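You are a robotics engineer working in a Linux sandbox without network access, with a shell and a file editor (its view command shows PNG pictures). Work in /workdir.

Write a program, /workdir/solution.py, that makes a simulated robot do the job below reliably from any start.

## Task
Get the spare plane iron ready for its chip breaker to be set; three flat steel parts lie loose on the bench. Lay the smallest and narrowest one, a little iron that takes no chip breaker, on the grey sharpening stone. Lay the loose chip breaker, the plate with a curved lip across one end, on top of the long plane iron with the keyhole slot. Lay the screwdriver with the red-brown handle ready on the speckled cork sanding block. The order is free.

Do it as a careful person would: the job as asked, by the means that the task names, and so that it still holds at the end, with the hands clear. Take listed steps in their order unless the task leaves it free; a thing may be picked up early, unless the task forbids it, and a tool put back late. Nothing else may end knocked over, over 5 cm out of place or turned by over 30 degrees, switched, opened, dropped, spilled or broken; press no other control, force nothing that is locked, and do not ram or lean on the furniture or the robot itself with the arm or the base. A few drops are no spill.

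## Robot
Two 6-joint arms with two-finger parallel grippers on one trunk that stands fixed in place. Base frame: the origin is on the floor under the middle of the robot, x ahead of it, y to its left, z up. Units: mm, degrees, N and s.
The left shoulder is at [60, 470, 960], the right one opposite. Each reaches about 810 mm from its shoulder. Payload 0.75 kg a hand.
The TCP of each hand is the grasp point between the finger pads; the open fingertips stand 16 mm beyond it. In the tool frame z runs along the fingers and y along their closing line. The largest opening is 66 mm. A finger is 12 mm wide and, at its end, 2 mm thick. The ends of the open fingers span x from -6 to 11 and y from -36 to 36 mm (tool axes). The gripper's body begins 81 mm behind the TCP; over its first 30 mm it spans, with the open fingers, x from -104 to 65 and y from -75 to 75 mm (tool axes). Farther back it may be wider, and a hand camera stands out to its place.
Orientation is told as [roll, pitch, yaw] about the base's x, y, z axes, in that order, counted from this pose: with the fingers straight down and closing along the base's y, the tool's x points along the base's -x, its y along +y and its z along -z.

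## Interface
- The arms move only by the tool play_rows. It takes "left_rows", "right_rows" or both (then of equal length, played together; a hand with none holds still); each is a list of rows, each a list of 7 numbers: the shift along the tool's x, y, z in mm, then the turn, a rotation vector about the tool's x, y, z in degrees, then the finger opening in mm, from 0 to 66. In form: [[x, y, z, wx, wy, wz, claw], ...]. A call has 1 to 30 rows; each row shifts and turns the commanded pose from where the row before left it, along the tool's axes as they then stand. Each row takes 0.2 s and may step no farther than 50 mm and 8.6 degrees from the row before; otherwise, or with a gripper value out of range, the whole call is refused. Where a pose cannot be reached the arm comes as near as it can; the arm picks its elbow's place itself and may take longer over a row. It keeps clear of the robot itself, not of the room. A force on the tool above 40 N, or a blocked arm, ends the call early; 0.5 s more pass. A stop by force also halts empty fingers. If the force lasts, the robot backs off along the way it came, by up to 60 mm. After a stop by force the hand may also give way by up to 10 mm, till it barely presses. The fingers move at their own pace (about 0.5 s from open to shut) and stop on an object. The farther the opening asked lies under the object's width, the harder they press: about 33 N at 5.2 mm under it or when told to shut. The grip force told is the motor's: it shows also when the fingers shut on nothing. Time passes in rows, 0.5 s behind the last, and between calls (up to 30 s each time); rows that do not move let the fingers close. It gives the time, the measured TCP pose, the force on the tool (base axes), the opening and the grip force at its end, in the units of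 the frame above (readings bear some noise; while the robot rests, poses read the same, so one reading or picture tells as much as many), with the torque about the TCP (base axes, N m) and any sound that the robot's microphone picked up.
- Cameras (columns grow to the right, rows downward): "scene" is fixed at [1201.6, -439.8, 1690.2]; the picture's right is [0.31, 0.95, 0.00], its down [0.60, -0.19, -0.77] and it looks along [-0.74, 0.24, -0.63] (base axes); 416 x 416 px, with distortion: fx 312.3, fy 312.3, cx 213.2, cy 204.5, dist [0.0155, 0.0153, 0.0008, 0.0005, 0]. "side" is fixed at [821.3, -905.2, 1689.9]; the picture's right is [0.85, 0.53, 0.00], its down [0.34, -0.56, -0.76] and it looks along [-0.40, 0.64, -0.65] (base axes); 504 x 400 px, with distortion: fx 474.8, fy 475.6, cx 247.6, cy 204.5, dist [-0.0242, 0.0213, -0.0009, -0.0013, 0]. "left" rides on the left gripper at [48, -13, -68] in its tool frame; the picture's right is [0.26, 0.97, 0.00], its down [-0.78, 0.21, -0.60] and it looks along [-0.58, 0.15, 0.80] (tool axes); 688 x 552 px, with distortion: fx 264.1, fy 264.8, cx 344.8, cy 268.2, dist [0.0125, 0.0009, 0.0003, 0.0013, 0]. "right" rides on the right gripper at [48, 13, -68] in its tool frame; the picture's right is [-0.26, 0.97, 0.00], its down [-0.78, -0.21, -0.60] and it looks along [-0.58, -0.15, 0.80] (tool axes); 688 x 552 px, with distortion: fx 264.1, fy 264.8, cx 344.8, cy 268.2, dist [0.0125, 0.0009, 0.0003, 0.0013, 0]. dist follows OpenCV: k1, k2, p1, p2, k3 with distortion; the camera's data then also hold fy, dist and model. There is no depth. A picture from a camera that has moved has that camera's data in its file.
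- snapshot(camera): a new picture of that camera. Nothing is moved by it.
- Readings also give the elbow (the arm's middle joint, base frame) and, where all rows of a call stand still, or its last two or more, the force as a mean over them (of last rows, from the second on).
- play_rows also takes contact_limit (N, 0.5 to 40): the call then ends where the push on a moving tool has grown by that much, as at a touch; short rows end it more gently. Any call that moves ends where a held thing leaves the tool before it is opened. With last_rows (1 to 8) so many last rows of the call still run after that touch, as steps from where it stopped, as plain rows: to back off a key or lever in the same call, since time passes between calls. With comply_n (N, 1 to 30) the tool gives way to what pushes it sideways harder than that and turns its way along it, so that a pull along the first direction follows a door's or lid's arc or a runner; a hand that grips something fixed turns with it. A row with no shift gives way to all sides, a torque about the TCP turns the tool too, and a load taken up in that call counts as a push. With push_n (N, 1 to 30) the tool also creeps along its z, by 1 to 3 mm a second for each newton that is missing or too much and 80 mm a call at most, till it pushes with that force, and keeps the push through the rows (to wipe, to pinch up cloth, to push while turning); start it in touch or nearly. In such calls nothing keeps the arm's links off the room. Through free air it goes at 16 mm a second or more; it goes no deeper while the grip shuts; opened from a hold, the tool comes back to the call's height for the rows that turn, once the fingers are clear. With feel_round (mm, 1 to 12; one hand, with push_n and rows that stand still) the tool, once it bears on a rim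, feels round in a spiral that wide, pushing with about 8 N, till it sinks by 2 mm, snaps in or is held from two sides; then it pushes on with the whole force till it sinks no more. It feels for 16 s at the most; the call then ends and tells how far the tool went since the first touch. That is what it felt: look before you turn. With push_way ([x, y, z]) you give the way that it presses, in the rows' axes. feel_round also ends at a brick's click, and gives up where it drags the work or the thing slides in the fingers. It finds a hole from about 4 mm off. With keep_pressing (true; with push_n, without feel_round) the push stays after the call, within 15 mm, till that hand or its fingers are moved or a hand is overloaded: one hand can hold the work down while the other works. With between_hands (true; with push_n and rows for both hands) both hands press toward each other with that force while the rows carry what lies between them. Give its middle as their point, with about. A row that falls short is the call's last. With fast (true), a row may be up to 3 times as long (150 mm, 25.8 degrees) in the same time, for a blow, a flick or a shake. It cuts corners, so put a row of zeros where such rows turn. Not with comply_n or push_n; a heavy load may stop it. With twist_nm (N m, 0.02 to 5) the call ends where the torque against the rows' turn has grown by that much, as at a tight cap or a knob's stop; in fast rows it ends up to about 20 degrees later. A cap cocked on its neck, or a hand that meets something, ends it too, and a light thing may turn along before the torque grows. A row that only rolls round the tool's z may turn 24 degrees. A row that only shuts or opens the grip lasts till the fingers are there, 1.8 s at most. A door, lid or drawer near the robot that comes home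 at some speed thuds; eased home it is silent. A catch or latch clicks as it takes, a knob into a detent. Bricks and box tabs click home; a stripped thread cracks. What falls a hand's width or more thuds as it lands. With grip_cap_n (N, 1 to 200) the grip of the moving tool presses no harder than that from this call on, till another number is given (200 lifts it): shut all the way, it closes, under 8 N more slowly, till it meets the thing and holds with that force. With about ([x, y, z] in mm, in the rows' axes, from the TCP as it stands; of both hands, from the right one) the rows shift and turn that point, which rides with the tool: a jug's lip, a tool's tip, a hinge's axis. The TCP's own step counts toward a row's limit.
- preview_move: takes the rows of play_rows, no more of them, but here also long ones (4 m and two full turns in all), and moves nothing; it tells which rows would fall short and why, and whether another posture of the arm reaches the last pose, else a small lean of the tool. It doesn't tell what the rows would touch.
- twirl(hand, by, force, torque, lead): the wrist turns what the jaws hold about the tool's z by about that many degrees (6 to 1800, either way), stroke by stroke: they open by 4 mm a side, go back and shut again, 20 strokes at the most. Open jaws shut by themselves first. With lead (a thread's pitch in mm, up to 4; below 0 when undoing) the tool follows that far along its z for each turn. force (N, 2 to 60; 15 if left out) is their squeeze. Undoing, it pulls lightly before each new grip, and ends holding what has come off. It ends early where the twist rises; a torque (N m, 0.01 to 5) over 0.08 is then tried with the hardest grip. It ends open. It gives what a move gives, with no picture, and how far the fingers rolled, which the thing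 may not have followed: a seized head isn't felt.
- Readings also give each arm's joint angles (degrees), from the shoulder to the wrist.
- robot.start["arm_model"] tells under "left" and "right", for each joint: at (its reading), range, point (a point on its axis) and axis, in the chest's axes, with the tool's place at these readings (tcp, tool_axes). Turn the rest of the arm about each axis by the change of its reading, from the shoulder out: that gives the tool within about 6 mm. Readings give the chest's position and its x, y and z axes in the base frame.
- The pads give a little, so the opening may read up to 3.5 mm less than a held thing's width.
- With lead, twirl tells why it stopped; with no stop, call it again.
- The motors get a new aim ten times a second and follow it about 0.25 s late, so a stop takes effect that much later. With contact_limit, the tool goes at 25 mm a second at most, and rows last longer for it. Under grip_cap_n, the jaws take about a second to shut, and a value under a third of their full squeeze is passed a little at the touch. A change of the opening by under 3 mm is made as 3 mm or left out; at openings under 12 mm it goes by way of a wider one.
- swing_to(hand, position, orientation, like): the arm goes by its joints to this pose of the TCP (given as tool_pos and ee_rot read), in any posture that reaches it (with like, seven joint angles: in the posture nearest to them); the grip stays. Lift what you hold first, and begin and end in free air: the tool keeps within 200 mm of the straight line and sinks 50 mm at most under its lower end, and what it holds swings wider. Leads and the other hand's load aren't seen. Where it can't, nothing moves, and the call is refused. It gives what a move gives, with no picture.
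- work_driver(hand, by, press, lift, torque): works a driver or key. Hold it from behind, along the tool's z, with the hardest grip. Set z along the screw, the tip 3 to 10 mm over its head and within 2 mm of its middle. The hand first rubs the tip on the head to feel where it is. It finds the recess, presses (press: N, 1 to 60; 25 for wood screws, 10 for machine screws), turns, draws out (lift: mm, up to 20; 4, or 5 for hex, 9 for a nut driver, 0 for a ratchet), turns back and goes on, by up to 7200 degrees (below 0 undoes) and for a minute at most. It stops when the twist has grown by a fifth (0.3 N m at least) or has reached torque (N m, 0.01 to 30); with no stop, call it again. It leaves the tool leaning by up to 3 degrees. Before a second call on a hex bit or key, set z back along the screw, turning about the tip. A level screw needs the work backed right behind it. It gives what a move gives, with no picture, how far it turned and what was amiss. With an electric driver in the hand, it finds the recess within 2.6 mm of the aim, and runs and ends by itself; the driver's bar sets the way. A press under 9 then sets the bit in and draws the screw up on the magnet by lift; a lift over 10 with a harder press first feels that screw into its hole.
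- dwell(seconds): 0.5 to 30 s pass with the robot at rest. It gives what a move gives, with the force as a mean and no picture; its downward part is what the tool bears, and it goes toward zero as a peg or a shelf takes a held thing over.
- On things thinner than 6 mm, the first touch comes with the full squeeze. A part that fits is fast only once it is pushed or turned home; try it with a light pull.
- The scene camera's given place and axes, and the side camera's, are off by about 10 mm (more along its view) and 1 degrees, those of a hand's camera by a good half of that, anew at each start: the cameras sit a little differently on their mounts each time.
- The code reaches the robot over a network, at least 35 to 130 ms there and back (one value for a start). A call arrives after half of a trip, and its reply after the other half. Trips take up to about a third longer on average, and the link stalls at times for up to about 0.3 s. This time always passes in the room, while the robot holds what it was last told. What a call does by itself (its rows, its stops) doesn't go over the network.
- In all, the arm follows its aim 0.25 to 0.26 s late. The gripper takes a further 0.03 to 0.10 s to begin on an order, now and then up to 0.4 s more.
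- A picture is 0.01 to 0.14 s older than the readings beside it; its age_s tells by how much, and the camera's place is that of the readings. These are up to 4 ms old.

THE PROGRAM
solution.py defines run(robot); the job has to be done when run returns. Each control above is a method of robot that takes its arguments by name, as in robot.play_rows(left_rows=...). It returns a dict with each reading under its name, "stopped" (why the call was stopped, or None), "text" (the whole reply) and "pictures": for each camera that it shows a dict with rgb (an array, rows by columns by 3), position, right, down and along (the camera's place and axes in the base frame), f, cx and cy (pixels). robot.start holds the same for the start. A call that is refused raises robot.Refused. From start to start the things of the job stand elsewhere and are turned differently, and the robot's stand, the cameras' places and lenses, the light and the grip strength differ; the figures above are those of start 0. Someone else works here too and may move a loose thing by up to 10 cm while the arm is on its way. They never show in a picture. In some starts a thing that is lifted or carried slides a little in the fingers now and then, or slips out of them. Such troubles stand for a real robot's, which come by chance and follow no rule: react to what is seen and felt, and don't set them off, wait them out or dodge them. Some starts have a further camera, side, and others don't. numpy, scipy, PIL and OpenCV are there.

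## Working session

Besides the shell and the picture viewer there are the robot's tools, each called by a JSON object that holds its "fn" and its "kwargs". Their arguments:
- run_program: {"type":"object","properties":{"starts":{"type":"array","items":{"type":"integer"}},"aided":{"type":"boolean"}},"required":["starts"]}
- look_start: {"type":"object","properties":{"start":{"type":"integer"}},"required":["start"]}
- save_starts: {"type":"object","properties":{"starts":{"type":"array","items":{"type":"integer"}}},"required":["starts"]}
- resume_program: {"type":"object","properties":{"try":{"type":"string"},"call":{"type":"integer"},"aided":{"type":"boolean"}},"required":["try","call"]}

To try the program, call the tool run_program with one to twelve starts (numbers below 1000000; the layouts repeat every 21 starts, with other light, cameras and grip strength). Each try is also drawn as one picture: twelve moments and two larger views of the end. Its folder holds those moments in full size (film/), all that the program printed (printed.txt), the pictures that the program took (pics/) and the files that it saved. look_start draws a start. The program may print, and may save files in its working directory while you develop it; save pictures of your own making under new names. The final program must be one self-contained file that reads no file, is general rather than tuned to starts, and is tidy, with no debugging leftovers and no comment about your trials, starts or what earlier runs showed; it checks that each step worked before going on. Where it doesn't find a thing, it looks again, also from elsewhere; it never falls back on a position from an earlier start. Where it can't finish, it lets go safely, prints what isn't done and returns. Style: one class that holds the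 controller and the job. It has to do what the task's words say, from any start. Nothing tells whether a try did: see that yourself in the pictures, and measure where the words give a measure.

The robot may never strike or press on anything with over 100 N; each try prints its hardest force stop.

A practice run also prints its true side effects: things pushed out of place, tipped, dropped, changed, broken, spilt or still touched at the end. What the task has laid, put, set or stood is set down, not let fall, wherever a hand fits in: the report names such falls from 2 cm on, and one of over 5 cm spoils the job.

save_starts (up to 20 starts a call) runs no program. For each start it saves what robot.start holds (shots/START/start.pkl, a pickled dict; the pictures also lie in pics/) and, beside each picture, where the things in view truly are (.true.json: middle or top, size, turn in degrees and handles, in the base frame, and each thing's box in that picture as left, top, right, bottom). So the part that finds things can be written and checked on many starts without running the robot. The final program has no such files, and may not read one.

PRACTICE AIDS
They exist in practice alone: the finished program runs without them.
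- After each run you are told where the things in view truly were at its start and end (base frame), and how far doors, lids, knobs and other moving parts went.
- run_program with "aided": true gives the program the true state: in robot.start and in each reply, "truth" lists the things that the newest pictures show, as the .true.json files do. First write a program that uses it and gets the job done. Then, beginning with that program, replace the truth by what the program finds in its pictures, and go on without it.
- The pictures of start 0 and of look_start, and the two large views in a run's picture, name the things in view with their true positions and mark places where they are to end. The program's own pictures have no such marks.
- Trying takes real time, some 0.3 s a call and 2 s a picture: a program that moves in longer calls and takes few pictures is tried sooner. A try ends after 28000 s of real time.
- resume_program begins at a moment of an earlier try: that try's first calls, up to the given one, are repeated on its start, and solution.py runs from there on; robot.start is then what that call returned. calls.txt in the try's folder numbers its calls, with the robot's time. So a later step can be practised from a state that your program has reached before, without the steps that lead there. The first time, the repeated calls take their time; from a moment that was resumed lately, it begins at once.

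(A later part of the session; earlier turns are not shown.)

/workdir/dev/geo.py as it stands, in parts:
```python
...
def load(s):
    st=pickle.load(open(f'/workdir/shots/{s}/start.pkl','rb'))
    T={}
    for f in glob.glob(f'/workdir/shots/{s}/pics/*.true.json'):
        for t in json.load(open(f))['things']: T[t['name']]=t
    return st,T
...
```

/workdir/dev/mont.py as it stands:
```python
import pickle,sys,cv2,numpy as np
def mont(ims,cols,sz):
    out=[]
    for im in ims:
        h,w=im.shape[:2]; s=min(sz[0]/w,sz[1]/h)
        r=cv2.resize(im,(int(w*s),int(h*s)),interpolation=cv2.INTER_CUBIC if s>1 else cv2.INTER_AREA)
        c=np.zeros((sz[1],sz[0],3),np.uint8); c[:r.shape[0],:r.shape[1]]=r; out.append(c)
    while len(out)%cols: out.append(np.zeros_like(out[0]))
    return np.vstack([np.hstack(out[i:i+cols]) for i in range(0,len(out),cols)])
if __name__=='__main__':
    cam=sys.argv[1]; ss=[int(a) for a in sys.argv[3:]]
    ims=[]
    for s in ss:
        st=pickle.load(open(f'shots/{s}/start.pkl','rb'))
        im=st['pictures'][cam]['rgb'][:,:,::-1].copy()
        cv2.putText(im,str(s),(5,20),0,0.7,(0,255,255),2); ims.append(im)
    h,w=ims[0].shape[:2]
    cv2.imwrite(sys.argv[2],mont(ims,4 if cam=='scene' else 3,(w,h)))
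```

View /workdir/runs/003_start1/film.png

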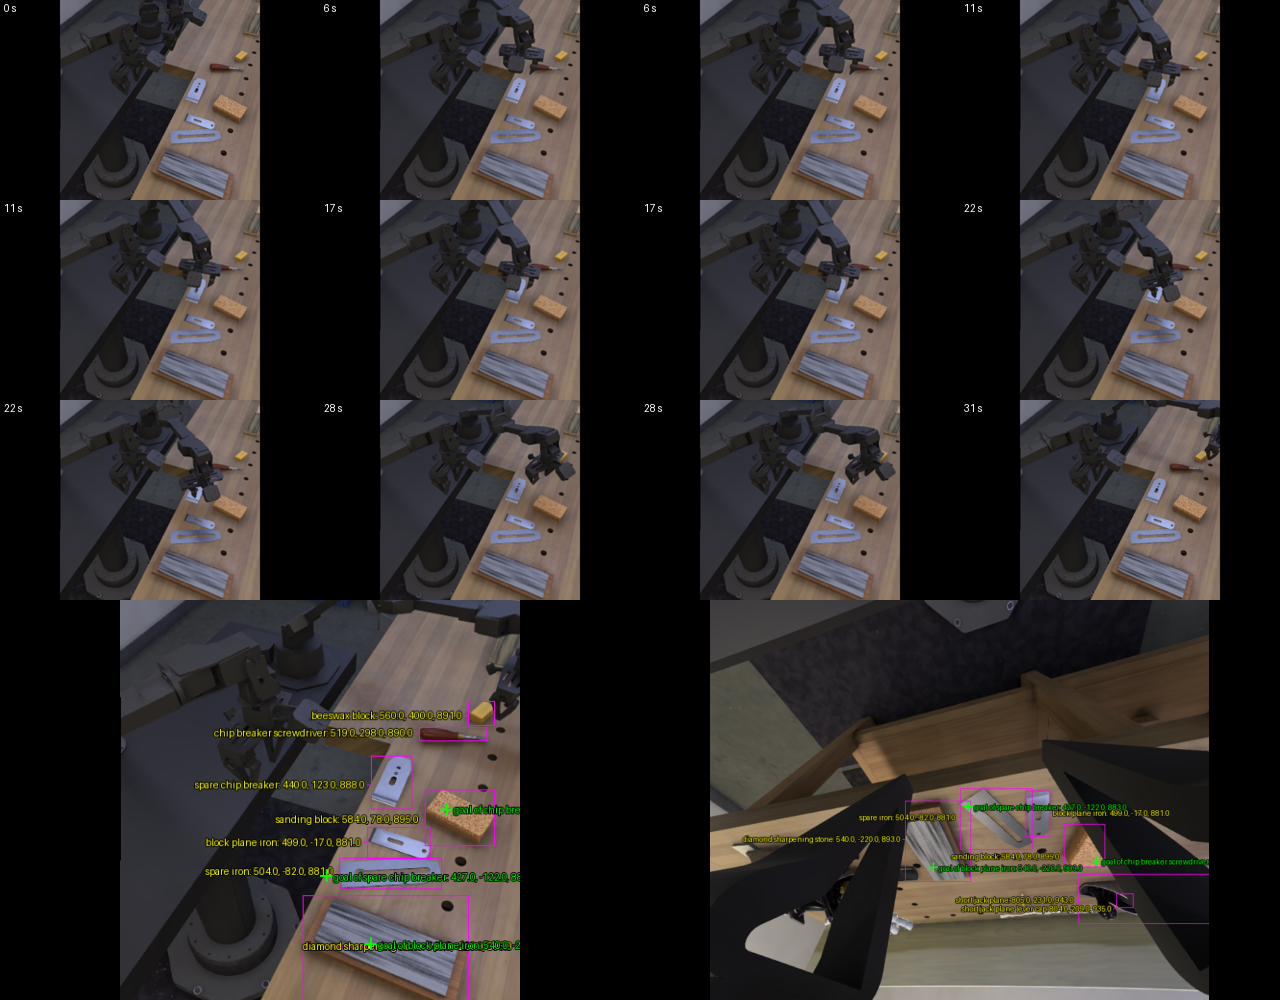

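```bash
cd /workdir; python3 - <<'E'
import pickle,re
L=pickle.load(open('runs/003_start1/log.pkl','rb'))
for i,(k,a,b,r) in enumerate(L):
    if k=='go':
        ex=[l for l in r['text'].split('\n') if not re.match(r'(left|right)_|chest|time|left joints',l)]
        print(i+1,a,b,r['left_tool_pos'],r['left_joint angles'],ex,[k for k in r if not re.match(r'(left|right)_|chest|time|left joints',k)])
E
python3 - <<'E'
import sys; sys.path.insert(0,'/workdir/dev')
from mont import *
import glob
f=sorted(glob.glob('/workdir/runs/003_start1/pics/0*_left.png'))[1:]
cv2.imwrite('/workdir/tmp/m1.png',mont([cv2.imread(x) for x in f[:6]],3,(688,552)))
cv2.imwrite('/workdir/tmp/m2.png',mont([cv2.imread(x) for x in f[6:]],3,(688,552)))
E
```

```text
1 [ 440.  123. 1000.] [0, 0, 0] [437.9, 120.9, 1003.2] [42.7, 33.5, 0.0, 51.5, 0.0, 94.9, 42.9] [] ['stopped', 'text', 'truth', 'pictures']
3 [ 440.  123. 1000.] [0, 0, 0] [438.3, 120.6, 1003.5] [42.7, 33.7, 0.0, 51.2, 0.0, 95.0, 42.9] [] ['stopped', 'text', 'truth', 'pictures']
4 [ 440.  123. 1000.] [0, 0, -90] [439.6, 121.8, 1000.1] [42.5, 33.8, 0.0, 51.7, 0.1, 94.5, -47.2] [] ['stopped', 'text', 'truth', 'pictures']
6 [440. 123. 950.] [0, 0, -90] [438.1, 122.3, 945.7] [42.6, 34.1, 0.0, 61.6, 0.1, 85.0, -47.5] [] ['stopped', 'text', 'truth', 'pictures']
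8 [440. 123. 930.] [0, 0, -90] [438.5, 121.6, 931.2] [42.6, 34.1, 0.0, 64.3, 0.1, 81.6, -47.5] [] ['stopped', 'text', 'truth', 'pictures']
10 [441. 123. 930.] [0, 0, -90] [438.4, 121.6, 930.7] [42.6, 34.1, 0.0, 64.4, 0.1, 81.5, -47.5] [] ['stopped', 'text', 'truth', 'pictures']
11 [442. 123. 930.] [0, 0, -90] [439.1, 121.2, 932.1] [42.6, 34.1, 0.0, 64.1, 0.1, 81.6, -47.5] [] ['stopped', 'text', 'truth', 'pictures']
12 [443. 123. 930.] [0, 0, -90] [439.6, 121.4, 933.0] [42.5, 34.2, 0.0, 63.9, 0.1, 81.7, -47.5] [] ['stopped', 'text', 'truth', 'pictures']
13 [444. 123. 930.] [0, 0, -90] [441.4, 122.0, 932.7] [42.3, 34.4, 0.0, 63.6, 0.1, 81.8, -47.7] [] ['stopped', 'text', 'truth', 'pictures']
14 [446. 123. 930.] [0, 0, -90] [444.2, 120.6, 933.1] [42.2, 35.0, 0.0, 62.4, 0.1, 82.3, -47.8] [] ['stopped', 'text', 'truth', 'pictures']
15 [448. 123. 930.] [0, 0, -90] [445.6, 121.2, 932.7] [42.1, 35.3, 0.0, 62.1, 0.1, 82.5, -48.0] [] ['stopped', 'text', 'truth', 'pictures']
16 [446. 123. 930.] [0, 0, -90] [445.9, 121.1, 932.7] [42.1, 35.3, 0.0, 62.0, 0.1, 82.5, -48.0] [] ['stopped', 'text', 'truth', 'pictures']
17 [444. 123. 930.] [0, 0, -90] [445.4, 121.9, 930.7] [42.1, 35.3, 0.0, 62.3, 0.1, 82.4, -48.0] [] ['stopped', 'text', 'truth', 'pictures']
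18 [442. 123. 930.] [0, 0, -90] [443.5, 122.2, 927.4] [42.2, 35.3, 0.0, 62.9, 0.1, 82.1, -47.9] [] ['stopped', 'text', 'truth', 'pictures']
19 [440. 123. 930.] [0, 0, -90] [441.4, 122.8, 924.4] [42.2, 35.4, 0.0, 63.5, 0.1, 82.0, -47.8] [] ['stopped', 'text', 'truth', 'pictures']
20 [438. 123. 930.] [0, 0, -90] [438.4, 123.5, 919.3] [42.4, 35.4, 0.0, 64.5, 0.1, 81.6, -47.6] [] ['stopped', 'text', 'truth', 'pictures']
21 [436. 123. 930.] [0, 0, -90] [436.1, 124.1, 915.7] [42.6, 35.3, 0.0, 65.2, 0.1, 81.2, -47.4] [] ['stopped', 'text', 'truth', 'pictures']
22 [440. 123. 980.] [0, 0, -90] [437.4, 124.0, 961.6] [42.5, 34.5, 0.0, 57.8, 0.1, 89.6, -47.4] [] ['stopped', 'text', 'truth', 'pictures']
23 [499. -17. 980.] [0, 0, 0] [462.3, 74.0, 984.2] [44.5, 55.0, 0.0, 15.5, 0.3, 109.0, -12.6] ['left hand out of reach, approached as far as the arm can: row 5 (row 5: the arm is stretched; short by 9.0 mm and 5.0 degrees)'] ['stopped', 'text', 'left hand out of reach, approached as far as the arm can', 'truth', 'pictures']
25 [499. -17. 940.] [0, 0, 0] [459.7, 75.5, 918.0] [44.5, 51.1, 0.0, 36.0, 0.2, 95.5, -12.6] [] ['stopped', 'text', 'truth', 'pictures']
27 [499. -17. 940.] [0, 0, 0] [461.2, 74.0, 924.8] [44.5, 50.3, 0.0, 36.1, 0.2, 94.9, -12.6] [] ['stopped', 'text', 'truth', 'pictures']
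29 [499. -17. 940.] [0, 0, 0] [460.9, 74.2, 925.0] [44.5, 50.3, 0.0, 36.1, 0.2, 95.0, -12.6] [] ['stopped', 'text', 'truth', 'pictures']
31 [504. -82. 970.] [0, 0, 27] [412.5, 35.5, 971.8] [50.9, 48.9, 0.0, 29.6, 0.1, 101.4, 20.6] [] ['stopped', 'text', 'truth', 'pictures']
33 [ 540. -220. 1000.] [0, 0, 0] [383.1, 6.5, 979.2] [55.1, 56.3, 0.0, 13.8, -0.1, 109.9, 18.0] ['left hand out of reach, approached as far as the arm can: row 2 (row 2: the arm is stretched; short by 20.0 mm and 4.0 degrees)'] ['stopped', 'text', 'left hand out of reach, approached as far as the arm can', 'truth', 'pictures']
35 [ 584.   78. 1000.] [0, 0, 0] [523.2, 147.5, 976.0] [34.8, 54.7, 0.0, 17.6, 0.2, 107.9, -2.6] ['left hand out of reach, approached as far as the arm can: row 8 (row 8: the arm is stretched; short by 19.0 mm and 0.0 degrees)'] ['stopped', 'text', 'left hand out of reach, approached as far as the arm can', 'truth', 'pictures']
37 [519. 298. 980.] [0, 0, 19] [606.4, 360.6, 957.2] [11.1, 46.1, 0.0, 37.7, 0.6, 95.8, -7.4] [] ['stopped', 'text', 'truth', 'pictures']
```

View /workdir/tmp/m1.png

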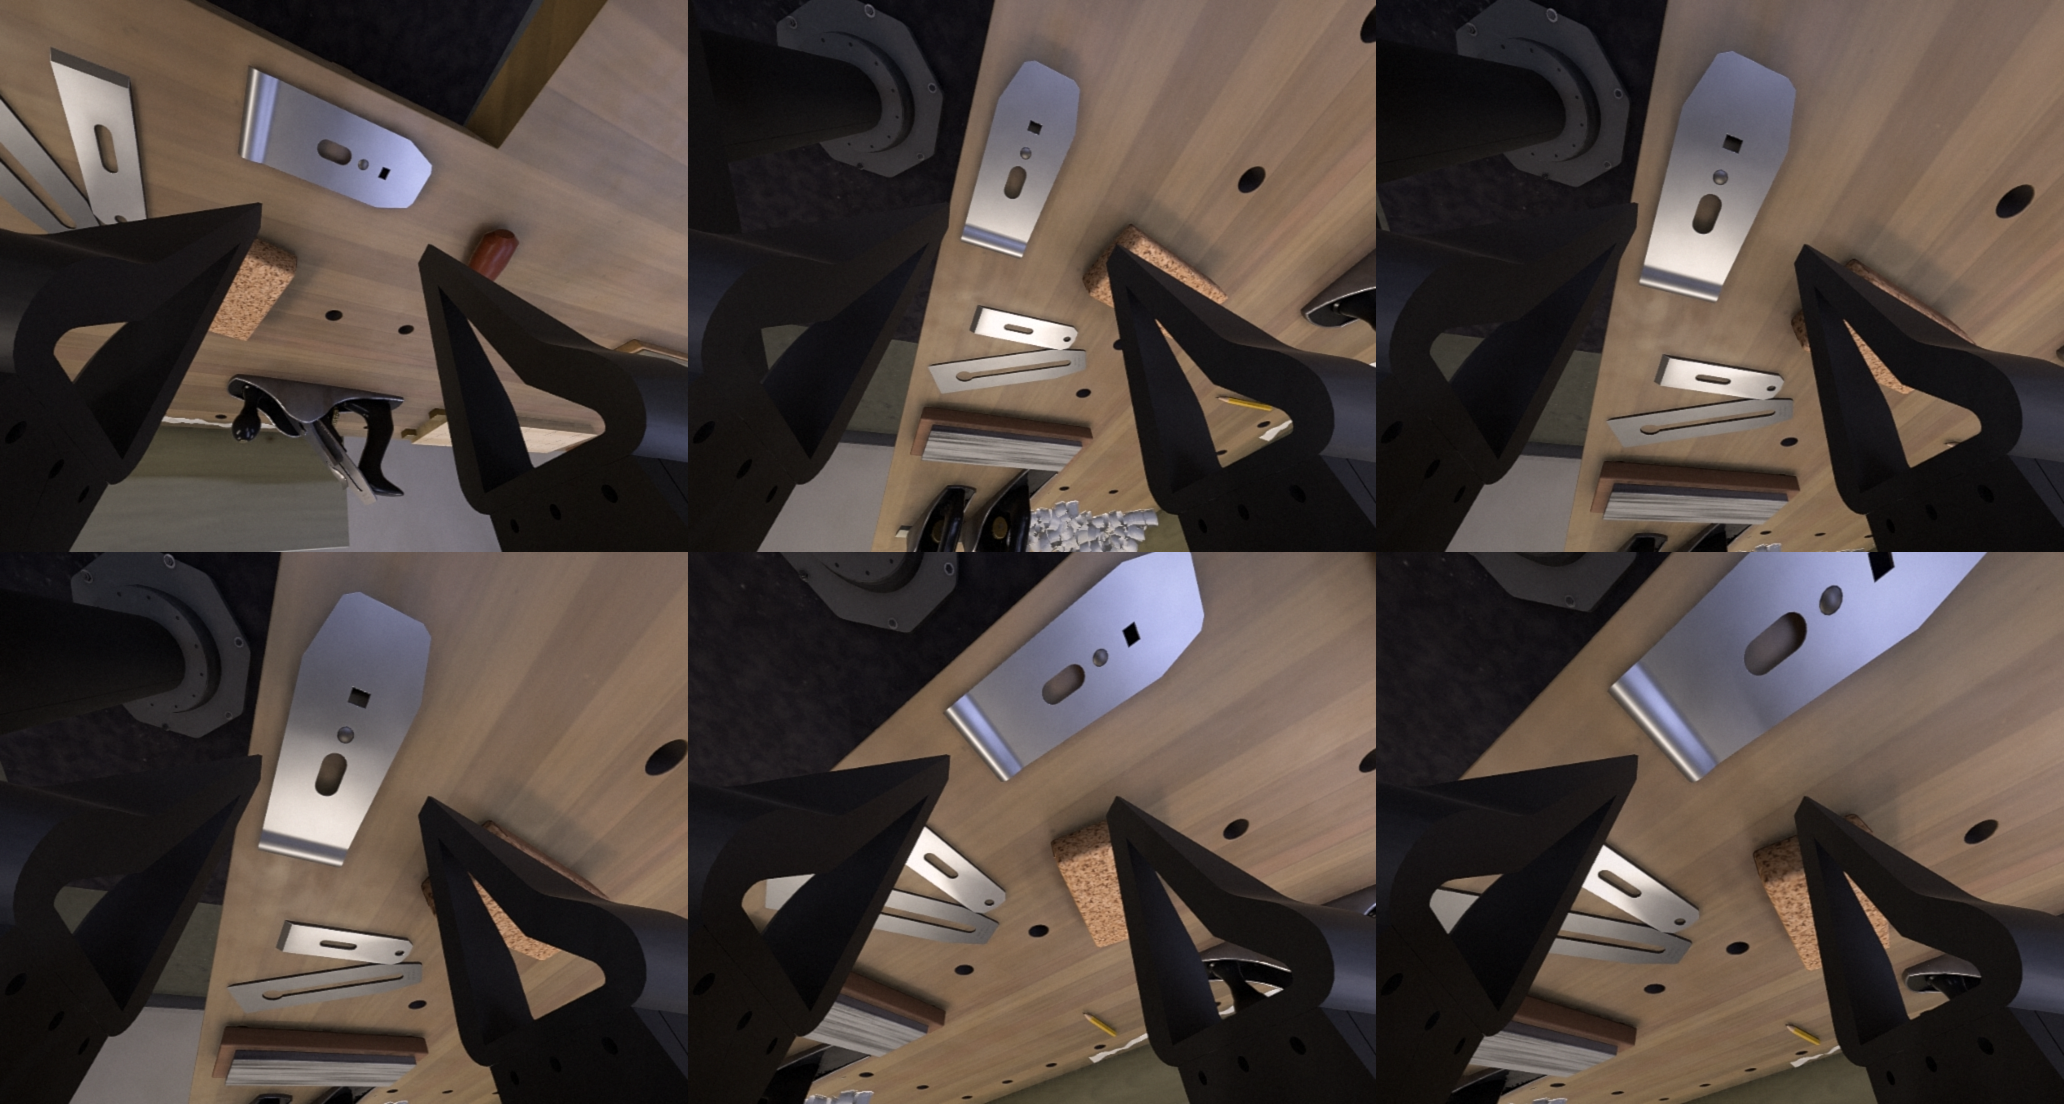

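View /workdir/tmp/m2.png

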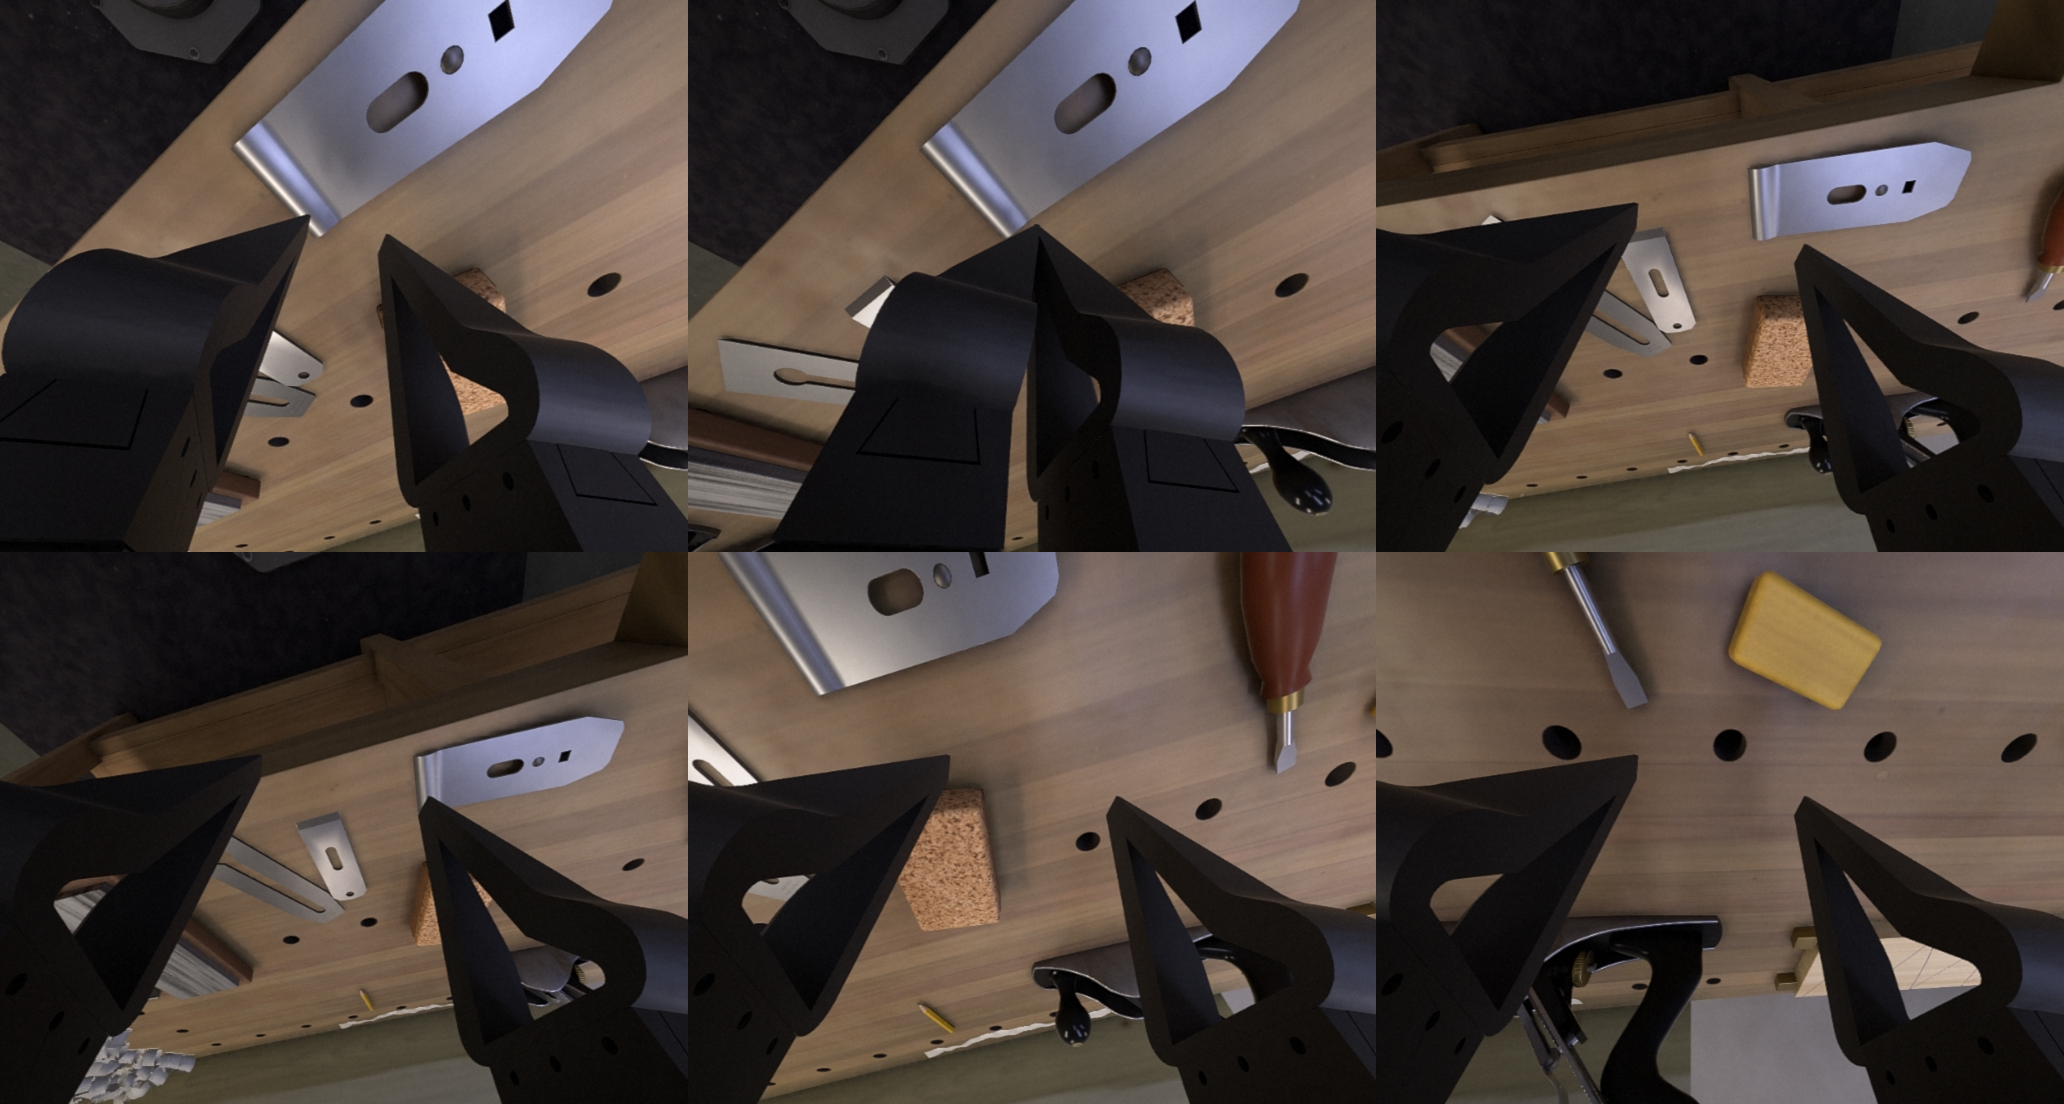

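```bash
cd /workdir; cat > dev/kin.py <<'E'
import numpy as np
from scipy.spatial.transform import Rotation as Ro
R0=np.diag([-1,1,-1.])
def rot(e): return Ro.from_euler('xyz',e,degrees=True).as_matrix()@R0
def eul(R): return Ro.from_matrix(R@R0).as_euler('xyz',degrees=True)
def Rz(a): c,s=np.cos(np.radians(a)),np.sin(np.radians(a)); return np.array([[c,-s,0],[s,c,0],[0,0,1]])
def Ry(a): c,s=np.cos(np.radians(a)),np.sin(np.radians(a)); return np.array([[c,0,s],[0,1,0],[-s,0,c]])
def Rx(a): c,s=np.cos(np.radians(a)),np.sin(np.radians(a)); return np.array([[1,0,0],[0,c,-s],[0,s,c]])
L1,L2,L3,OFF=305.94,300.,200.,11.31
SG={'left':np.array([-1,1,1,-1,1,-1.]),'right':np.ones(6)}
SH={'left':np.array([60,470,960.]),'right':np.array([60,-470,960.])}
def q_of(r,h): return np.delete(np.array(r[h+'_joint angles']),2)*SG[h]
def fk(h,q,full=False):
    A=Rz(q[0]); e=SH[h]+A@Ry(q[1]+OFF)@[0,0,L1]; B=A@Ry(q[1]+q[2]); w=e+B@[0,0,L2]
    C=B@Rz(q[3])@Ry(q[4]); R=C@Rz(q[5]); p=w+R[:,2]*L3
    if full:
        ax=np.array([[0,0,1],A[:,1],A[:,1],B[:,2],C[:,1],C[:,2]]); pt=np.array([SH[h],SH[h],e,w,w,w])
        return p,R,np.vstack([np.cross(ax,p-pt).T,ax.T])
    return p,R
def ik(h,p,R):
    w=p-R[:,2]*L3-SH[h]; a=np.degrees(np.arctan2(w[1],w[0])); r=np.hypot(w[0],w[1]); d=np.linalg.norm(w)
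    c=(d*d-L1*L1-L2*L2)/(2*L1*L2)
    if c>1: return None
    b=np.arccos(c); u=np.degrees(np.arctan2(r,w[2])-np.arctan2(L2*np.sin(b),L1+L2*c)); b=np.degrees(b)
    M=(Rz(a)@Ry(u+b)).T@R
    return np.array([a,u-OFF,b+OFF,np.degrees(np.arctan2(M[1,2],M[0,2])),np.degrees(np.arccos(M[2,2])),np.degrees(np.arctan2(M[2,1],-M[2,0]))])
E
python3 - <<'E'
import sys,pickle; sys.path.insert(0,'dev')
from kin import *
np.set_printoptions(precision=2,suppress=True,linewidth=200)
L=pickle.load(open('runs/003_start1/log.pkl','rb'))
for i,(k,a,b,r) in enumerate(L):
    if k=='go':
      for h in ['left']+(['right'] if i==0 else []):
        q=q_of(r,h); p,R,J=fk(h,q,True)
        q2=ik(h,np.array(r[h+'_tool_pos']),rot(r[h+'_ee_rot']))
        qc=ik(h,a,rot(b))
        tau=J[:3].T@np.array(r[h+'_ft_force'])/1000+J[3:].T@np.array(r[h+'_ft_torque'])
        print(h,p-r[h+'_tool_pos'],q2-q,'cmd-q',None if qc is None or i>22 else qc-q2,'tau',tau)
E
```

```text
left [ 0.45 -0.03 -0.  ] [-0.03 -0.14  0.24 -0.01 -0.14 -0.03] cmd-q [ 0.33  0.1   0.44  0.01 -0.4   0.53] tau [-0.22  3.01  6.11 -0.08  4.13 -0.04]
right [ 0.35  0.32 -0.1 ] [ 0.06 -0.05  0.06 -0.09  0.05  0.05] cmd-q None tau [ 0.22  0.78  2.67  0.2   1.48 -0.01]
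left [ 0.57 -0.21 -0.54] [-0.02 -0.19  0.23 -0.01 -0.08 -0.02] cmd-q [ 0.32 -0.05  0.75  0.01 -0.56  0.52] tau [-0.54  2.49  5.93 -0.22  4.31 -0.  ]
left [ 0.47 -0.54 -0.65] [ 0.03 -0.18  0.19 -0.04 -0.    0.01] cmd-q [ 0.07 -0.16  0.29  0.14 -0.14  0.38] tau [-0.19 -2.36 -3.16  0.01 -1.56  0.01]
left [-0.02 -0.44 -0.7 ] [ 0.04 -0.07 -0.01 -0.01  0.09 -0.05] cmd-q [ 0.16 -0.48 -0.01  0.11 -0.23  0.15] tau [-0.29 -1.47 -4.1  -0.08 -2.75  0.04]
left [ 0.1  -0.21 -0.25] [ 0.03 -0.05  0.05 -0.04  0.01 -0.05] cmd-q [ 0.17  0.07  0.1   0.14 -0.18  0.15] tau [ 0.39 -2.3  -3.1   0.15 -1.37  0.01]
left [ 0.15 -0.16 -0.26] [ 0.02 -0.05  0.04 -0.04  0.02 -0.06] cmd-q [ 0.26  0.24 -0.29  0.14  0.04  0.23] tau [-0.09  0.29  1.48 -0.02  1.17  0.03]
left [ 0.13 -0.39 -0.11] [ 0.04 -0.15  0.24 -0.06 -0.16 -0.03] cmd-q [ 0.31  0.51 -0.48  0.16  0.25  0.28] tau [-0.68  2.29  5.92 -0.25  3.84 -0.01]
left [ 0.57 -0.23 -0.87] [-0.   -0.22  0.22 -0.06 -0.07  0.02] cmd-q [ 0.33  0.66 -0.57  0.16  0.18  0.3 ] tau [-0.3   2.11  5.87 -0.11  3.9   0.  ]
left [ 0.59 -0.05 -0.82] [-0.02 -0.2   0.19 -0.06 -0.07  0.  ] cmd-q [ 0.22  0.61 -0.54  0.16  0.21  0.19] tau [-0.37  2.33  5.94 -0.13  3.84 -0.04]
left [ 0.62  0.   -0.41] [-0.02 -0.1   0.1  -0.06  0.03 -0.  ] cmd-q [ 0.27  0.26  0.14  0.16 -0.13  0.25] tau [-0.47  2.09  5.98 -0.16  4.08 -0.04]
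left [ 0.13 -0.2  -1.17] [ 0.03 -0.24  0.19 -0.06 -0.13 -0.05] cmd-q [ 0.26  0.45 -0.27  0.16  0.09  0.24] tau [-0.48  1.9   5.53 -0.17  3.85 -0.02]
left [ 0.13 -0.38 -0.65] [ 0.04 -0.17  0.17 -0.06 -0.08 -0.04] cmd-q [ 0.1   0.03  0.47  0.16 -0.22  0.08] tau [-0.29 -2.2  -2.57 -0.1  -1.05  0.05]
left [-0.03 -0.57 -0.21] [ 0.07 -0.09  0.11 -0.04 -0.02 -0.02] cmd-q [-0.07 -0.4   0.84  0.14 -0.44 -0.09] tau [ 0.65 -2.12 -3.1   0.27 -1.46  0.03]
left [ 0.16 -0.55 -0.02] [ 0.07 -0.06  0.11 -0.1   0.02 -0.  ] cmd-q [-0.12 -0.77  0.85  0.2  -0.44 -0.15] tau [ 0.38 -2.   -3.83  0.2  -2.16  0.07]
left [ 0.58  0.38 -1.01] [-0.04 -0.17  0.1  -0.08 -0.04 -0.02] cmd-q [-0.16 -1.11  0.85  0.18 -0.53 -0.18] tau [ 0.17 -1.97 -4.62  0.11 -2.86  0.05]
left [ 0.19  0.34 -1.03] [-0.02 -0.14  0.04 -0.05 -0.05 -0.  ] cmd-q [-0.13 -1.48  0.5   0.15 -0.37 -0.15] tau [ 0.41 -1.22 -5.32  0.18 -3.82  0.01]
left [ 0.08 -0.49 -0.11] [ 0.08 -0.09  0.13 -0.11 -0.04  0.  ] cmd-q [-0.18 -1.77  0.29  0.21 -0.23 -0.11] tau [ 0.27 -0.78 -5.88  0.15 -4.52  0.01]
left [ 0.22 -0.49 -0.28] [ 0.04 -0.12  0.15 -0.03 -0.02  0.02] cmd-q [ 0.06 -1.15 -1.55  0.13  0.79  0.17] tau [ 0.    3.29  1.65 -0.02 -0.44 -0.05]
left [-0.22 -0.51 -1.12] [ 0.03 -0.05 -0.14  0.06  0.12 -0.05] cmd-q None tau [0.39 0.43 1.48 0.2  2.24 0.02]
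left [ 0.44  0.31 -0.92] [-0.03 -0.15  0.11 -0.06 -0.04  0.03] cmd-q None tau [-0.34 -2.95 -7.04 -0.07 -6.64  0.03]
left [ 0.6   0.18 -0.44] [-0.05 -0.15  0.2  -0.03 -0.07 -0.07] cmd-q None tau [ 0.4  -1.96 -5.43  0.19 -5.57  0.01]
left [ 0.65  0.22 -0.64] [-0.06 -0.15  0.17 -0.01 -0.04 -0.08] cmd-q None tau [ 0.24 -1.89 -5.24 -0.04 -5.38  0.05]
left [ 0.31 -0.18  0.01] [-0.03 -0.25  0.48  0.04 -0.26 -0.04] cmd-q None tau [ 0.14  1.68  3.23  0.17  3.18 -0.01]
left [ 0.41  0.33 -0.55] [-0.06  0.06 -0.24  0.03  0.11 -0.02] cmd-q None tau [ 0.57  0.06  0.66  0.14  1.19 -0.01]
left [ 0.05 -0.28 -0.4 ] [ 0.02 -0.07  0.06 -0.    0.02 -0.04] cmd-q None tau [ 0.54  1.65  2.57  0.25  2.95 -0.05]
left [0.18 0.04 0.  ] [-0.02 -0.12  0.22  0.04 -0.13 -0.08] cmd-q None tau [-0.14  0.58  2.54  0.02  2.53 -0.05]
```

```bash
cd /workdir; python3 - <<'E'
import sys,pickle; sys.path.insert(0,'dev')
from kin import *; from geo import *
np.set_printoptions(precision=3,suppress=True,linewidth=200)
A=[]
for s in range(40):
    st,T=load(s)
    for h in('left','right'):
        m=st['arm_model'][h]; P=np.array(m['point']); q=m['at']
        u=P[3]-P[1]; f=P[5]-P[3]; t=np.array(m['tcp'])-P[5]
        ang=lambda v:np.degrees(np.arctan2(np.hypot(v[0],v[1]),v[2]))
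        A.append([np.linalg.norm(u),np.linalg.norm(f),np.linalg.norm(t),ang(u)-q[1],ang(f)-q[1]-q[3],*P[1],*(np.array(m['tcp'])+[0,0,960]-st[h+'_tool_pos'])])
A=np.array(A); print(A.mean(0),A.std(0))
E
cat > solution.py <<'E'
import numpy as np, pickle, time, sys, re
E
cat dev/kin.py >> solution.py
cat >> solution.py <<'E'
np.set_printoptions(precision=2,suppress=True,linewidth=200)
def run(robot):
    log=[]
    st=robot.start
    h='right'
    cmd=[None,None]
    def show(tag,r):
        q=ik(h,np.array(r[h+'_tool_pos']),rot(r[h+'_ee_rot'])); qc=ik(h,cmd[0],cmd[1])
        ex=[l for l in r['text'].split('\n') if not re.match(r'(left|right)_|chest|time|left joints|right joints',l)]
        print(tag,'t',r['time'],'dp',np.array(r[h+'_tool_pos'])-cmd[0],'q',q,'cmd-q',qc-q,'F',r[h+'_ft_force'],r[h+'_ft_torque'],r['stopped'],ex)
        log.append((tag,qc,r))
    def swing(q):
        p,R=fk(h,q); cmd[:]=p,R
        r=robot.swing_to(hand=h,position=p.tolist(),orientation=eul(R).tolist()); show('swing',r)
    def go(q,tag,claw=66,step=30,**kw):
        p,R=fk(h,q)
        rv=Ro.from_matrix(cmd[1].T@R).as_rotvec()
        n=int(max(1,np.ceil(np.linalg.norm(p-cmd[0])/step),np.ceil(np.degrees(np.linalg.norm(rv))/8)))
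        rows=[];Rc=cmd[1]
        for i in range(n):
            rows.append([*(Rc.T@(p-cmd[0])/n),*np.degrees(rv/n),claw]); Rc=Rc@Ro.from_rotvec(rv/n).as_matrix()
        r=robot.play_rows(**{h+'_rows':[[float(x) for x in a] for a in rows]},**kw)
        cmd[:]=p,R; show(tag,r)
    R=Rz(45)@Ry(-20)@R0
    q0=ik(h,np.array([499,-37,980.]),R); print(q0)
    swing(q0)
    go(q0,'still'); 
    r=robot.dwell(seconds=2); show('dwell',r)
    for j in range(6):
        for d in (.5,1,1.5,2,2.5,3,2.5,2,1.5,1,.5,0,-.5,-1,-1.5,-2,-2.5,-3,-2,-1,0):
            q=q0.copy(); q[j]+=d; go(q,f'j{j} {d}')
    swing(q0)
    swing(q0+[0,-1,0,0,0,0])
    swing(q0+[0,-5,0,0,0,0])
    swing(q0)
    pickle.dump(log,open('log.pkl','wb'))
E
```

```text
[305.848 300.    199.744  11.227  -0.001  60.      0.      0.     -0.017  -0.01    0.001] [  0.027   0.041   0.045   0.007   0.008   0.    470.      0.      0.108   0.097   0.115]
```

{"fn": "run_program", "kwargs": {"starts": [1]}}

```text
start 1: the program ran to its end; ended at 111 s after 133 calls; force stops 0; side effects: none; picture: runs/004_start1/film.png
truly, at the start (base frame, mm): block plane iron middle [499.0, -17.0, 881.0], turned -89.0 degrees; diamond sharpening stone middle [540.0, -220.0, 893.0], turned 90.0 degrees; spare chip breaker middle [440.0, 123.0, 888.0], turned 0.0 degrees; spare iron middle [504.0, -82.0, 881.0], turned -63.0 degrees; chip breaker screwdriver middle [519.0, 298.0, 890.0], turned 109.0 degrees; sanding block middle [584.0, 78.0, 895.0], turned 167.0 degrees; spare chip breaker screw middle [440.0, 142.0, 883.0], turned to 179.9 degrees (shut 0.0, open 180.0); beeswax block middle [560.0, 400.0, 891.0], turned 70.0 degrees; smoothing plane lateral lever middle [515.0, -465.0, 985.0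], turned to 0.0 degrees (shut -24.0, open 24.0)
truly, at the end (base frame, mm): block plane iron middle [499.0, -17.0, 881.0], turned -89.0 degrees; diamond sharpening stone middle [540.0, -220.0, 893.0], turned 90.0 degrees; spare chip breaker middle [440.0, 123.0, 888.0], turned 0.0 degrees; spare iron middle [504.0, -82.0, 881.0], turned -63.0 degrees; chip breaker screwdriver middle [519.0, 298.0, 890.0], turned 109.0 degrees; sanding block middle [584.0, 78.0, 895.0], turned 167.0 degrees; spare chip breaker screw middle [440.0, 142.0, 883.0], turned to 179.9 degrees (shut 0.0, open 180.0); yellow pencil middle [840.0, -60.0, 883.0], turned 0.0 degrees; beeswax block middle [560.0, 400.0, 891.0], turned 70.0 degrees; short jack plane lever cap middle [804.0, 209.0, 935.0], turned -2.0 degrees; short jack plane chip breaker middle [804.0, 211.0, 927.0], turned -2.0 degrees; short jack plane iron middle [805.0, 235.0, 946.0], turned -2.0 degrees; short jack plane middle [805.0, 231.0, 943.0], turned -2.0 degrees; short jack plane cam lever middle [806.0, 254.0, 985.0], turned to -0.0 degrees (shut 0.0, open 95.0); short jack plane depth wheel middle [806.0, 249.0, 911.0], turned to 60.0 degrees (shut -120.0, open 240.0); smoothing plane lateral lever middle [515.0, -465.0, 985.0], turned to 0.0 degrees (shut -24.0, open 24.0)
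truly, parts that move: spare chip breaker screw turns from 0 (shut) to 180 (open) degrees: 179.9 at the start, 179.9 to 179.9 on the way, 179.9 at the end; smoothing plane lateral lever turns from -24 (shut) to 24 (open) degrees: 0 at the start, 0 to 0 on the way, 0 at the end; short jack plane depth wheel turns from -120 (shut) to 240 (open) degrees: 60 at the start, 60 to 60 on the way, 60 at the end; short jack plane cam lever turns from 0 (shut) to 95 (open) degrees: -0 at the start, -0 to -0 on the way, -0 at the end; jack plane cam lever turns from 0 (shut) to 95 (open) degrees: -0 at the start, -0 to -0 on the way, -0 at the end
44.72 40.4   0.16 76.48  0.1 ] cmd-q [ 0.01 -1.27  0.15 -0.   -0.47 -0.05] F [-5.5, -4.9, -0.9] [-0.13, -0.02, -0.03] None []
j5 0 t 100.5 dp [ -0.4  -0.7 -13.3] q [44.54 44.75 40.35  0.16 76.5  -0.19] cmd-q [ 0.02 -1.3   0.2   0.   -0.5  -0.26] F [7.1, 7.2, 5.2] [-0.34, 0.25, -0.03] None []
j5 -0.5 t 101.3 dp [ -0.4  -0.7 -13.5] q [44.53 44.74 40.4   0.19 76.46 -0.59] cmd-q [ 0.03 -1.3   0.15 -0.03 -0.46 -0.37] F [7.4, 5.6, 4.2] [-0.29, 0.27, -0.03] None []
j5 -1 t 102.1 dp [ -0.4  -0.7 -13.5] q [44.53 44.74 40.4   0.17 76.46 -1.15] cmd-q [ 0.03 -1.3   0.15 -0.02 -0.45 -0.3 ] F [-15.1, -14.2, -5.9] [0.09, -0.11, -0.03] None []
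j5 -1.5 t 102.9 dp [ -0.5  -0.7 -14.5] q [44.54 44.81 40.45  0.16 76.44 -1.7 ] cmd-q [ 0.01 -1.36  0.1   0.   -0.44 -0.25] F [12.0, 12.2, 5.5] [-0.34, 0.23, -0.03] None []
j5 -2 t 103.7 dp [ -0.5  -0.8 -14.7] q [44.54 44.77 40.56  0.15 76.37 -1.99] cmd-q [ 0.02 -1.33 -0.    0.   -0.36 -0.46] F [-0.7, -1.7, -0.5] [-0.03, 0.01, -0.01] None []
j5 -2.5 t 104.5 dp [ -0.7  -0.6 -14.7] q [44.53 44.76 40.57  0.27 76.36 -2.98] cmd-q [ 0.03 -1.32 -0.02 -0.12 -0.35  0.03] F [-0.9, -0.5, 1.1] [-0.07, -0.04, -0.05] None []
j5 -3 t 105.3 dp [ -0.8  -0.6 -14.8] q [44.51 44.73 40.65  0.34 76.3  -3.49] cmd-q [ 0.04 -1.28 -0.1  -0.18 -0.3   0.03] F [6.8, 8.7, 3.7] [-0.21, 0.15, -0.04] None []
j5 -2 t 106.1 dp [ -0.6  -0.8 -14.9] q [44.53 44.73 40.67  0.21 76.29 -2.78] cmd-q [ 0.03 -1.28 -0.12 -0.05 -0.28  0.32] F [5.8, 5.9, 3.7] [-0.36, 0.15, 0.02] None []
j5 -1 t 106.9 dp [ -0.4  -0.7 -16. ] q [44.51 44.79 40.77  0.23 76.14 -1.94] cmd-q [ 0.04 -1.34 -0.22 -0.07 -0.13  0.49] F [12.9, 13.0, 6.1] [-0.28, 0.29, 0.03] None []
j5 0 t 107.7 dp [ -0.4  -0.8 -16.1] q [44.5  44.76 40.83  0.26 76.11 -0.82] cmd-q [ 0.06 -1.32 -0.28 -0.1  -0.1   0.37] F [1.8, 1.6, 0.3] [-0.06, 0.09, 0.06] None []
swing t 108.4 dp [ -0.4  -0.7 -16.1] q [44.5  44.79 40.78  0.26 76.13 -0.82] cmd-q [ 0.05 -1.35 -0.23 -0.1  -0.12  0.36] F [10.0, 9.9, 6.3] [-0.27, 0.29, 0.04] None []
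swing t 109.3 dp [  0.02  -0.49 -26.76] q [44.51 44.79 40.76  0.2  76.15 -0.32] cmd-q [ 0.05 -2.35 -0.21 -0.04 -0.14 -0.13] F [6.3, 5.5, -1.1] [0.02, 0.01, 0.01] None []
swing t 110.2 dp [  1.51   0.87 -33.47] q [44.5  41.39 40.8   0.22 76.21 -0.34] cmd-q [ 0.06 -2.95 -0.25 -0.06 -0.2  -0.12] F [4.0, 4.5, -5.3] [0.24, -0.26, 0.01] None []
swing t 111.1 dp [-0.4 -1.2 -6.7] q [44.52 43.93 40.75  0.09 76.23 -0.28] cmd-q [ 0.03 -0.48 -0.19  0.06 -0.22 -0.17] F [-10.0, -10.2, -0.5] [-0.04, -0.05, 0.0] None []
```

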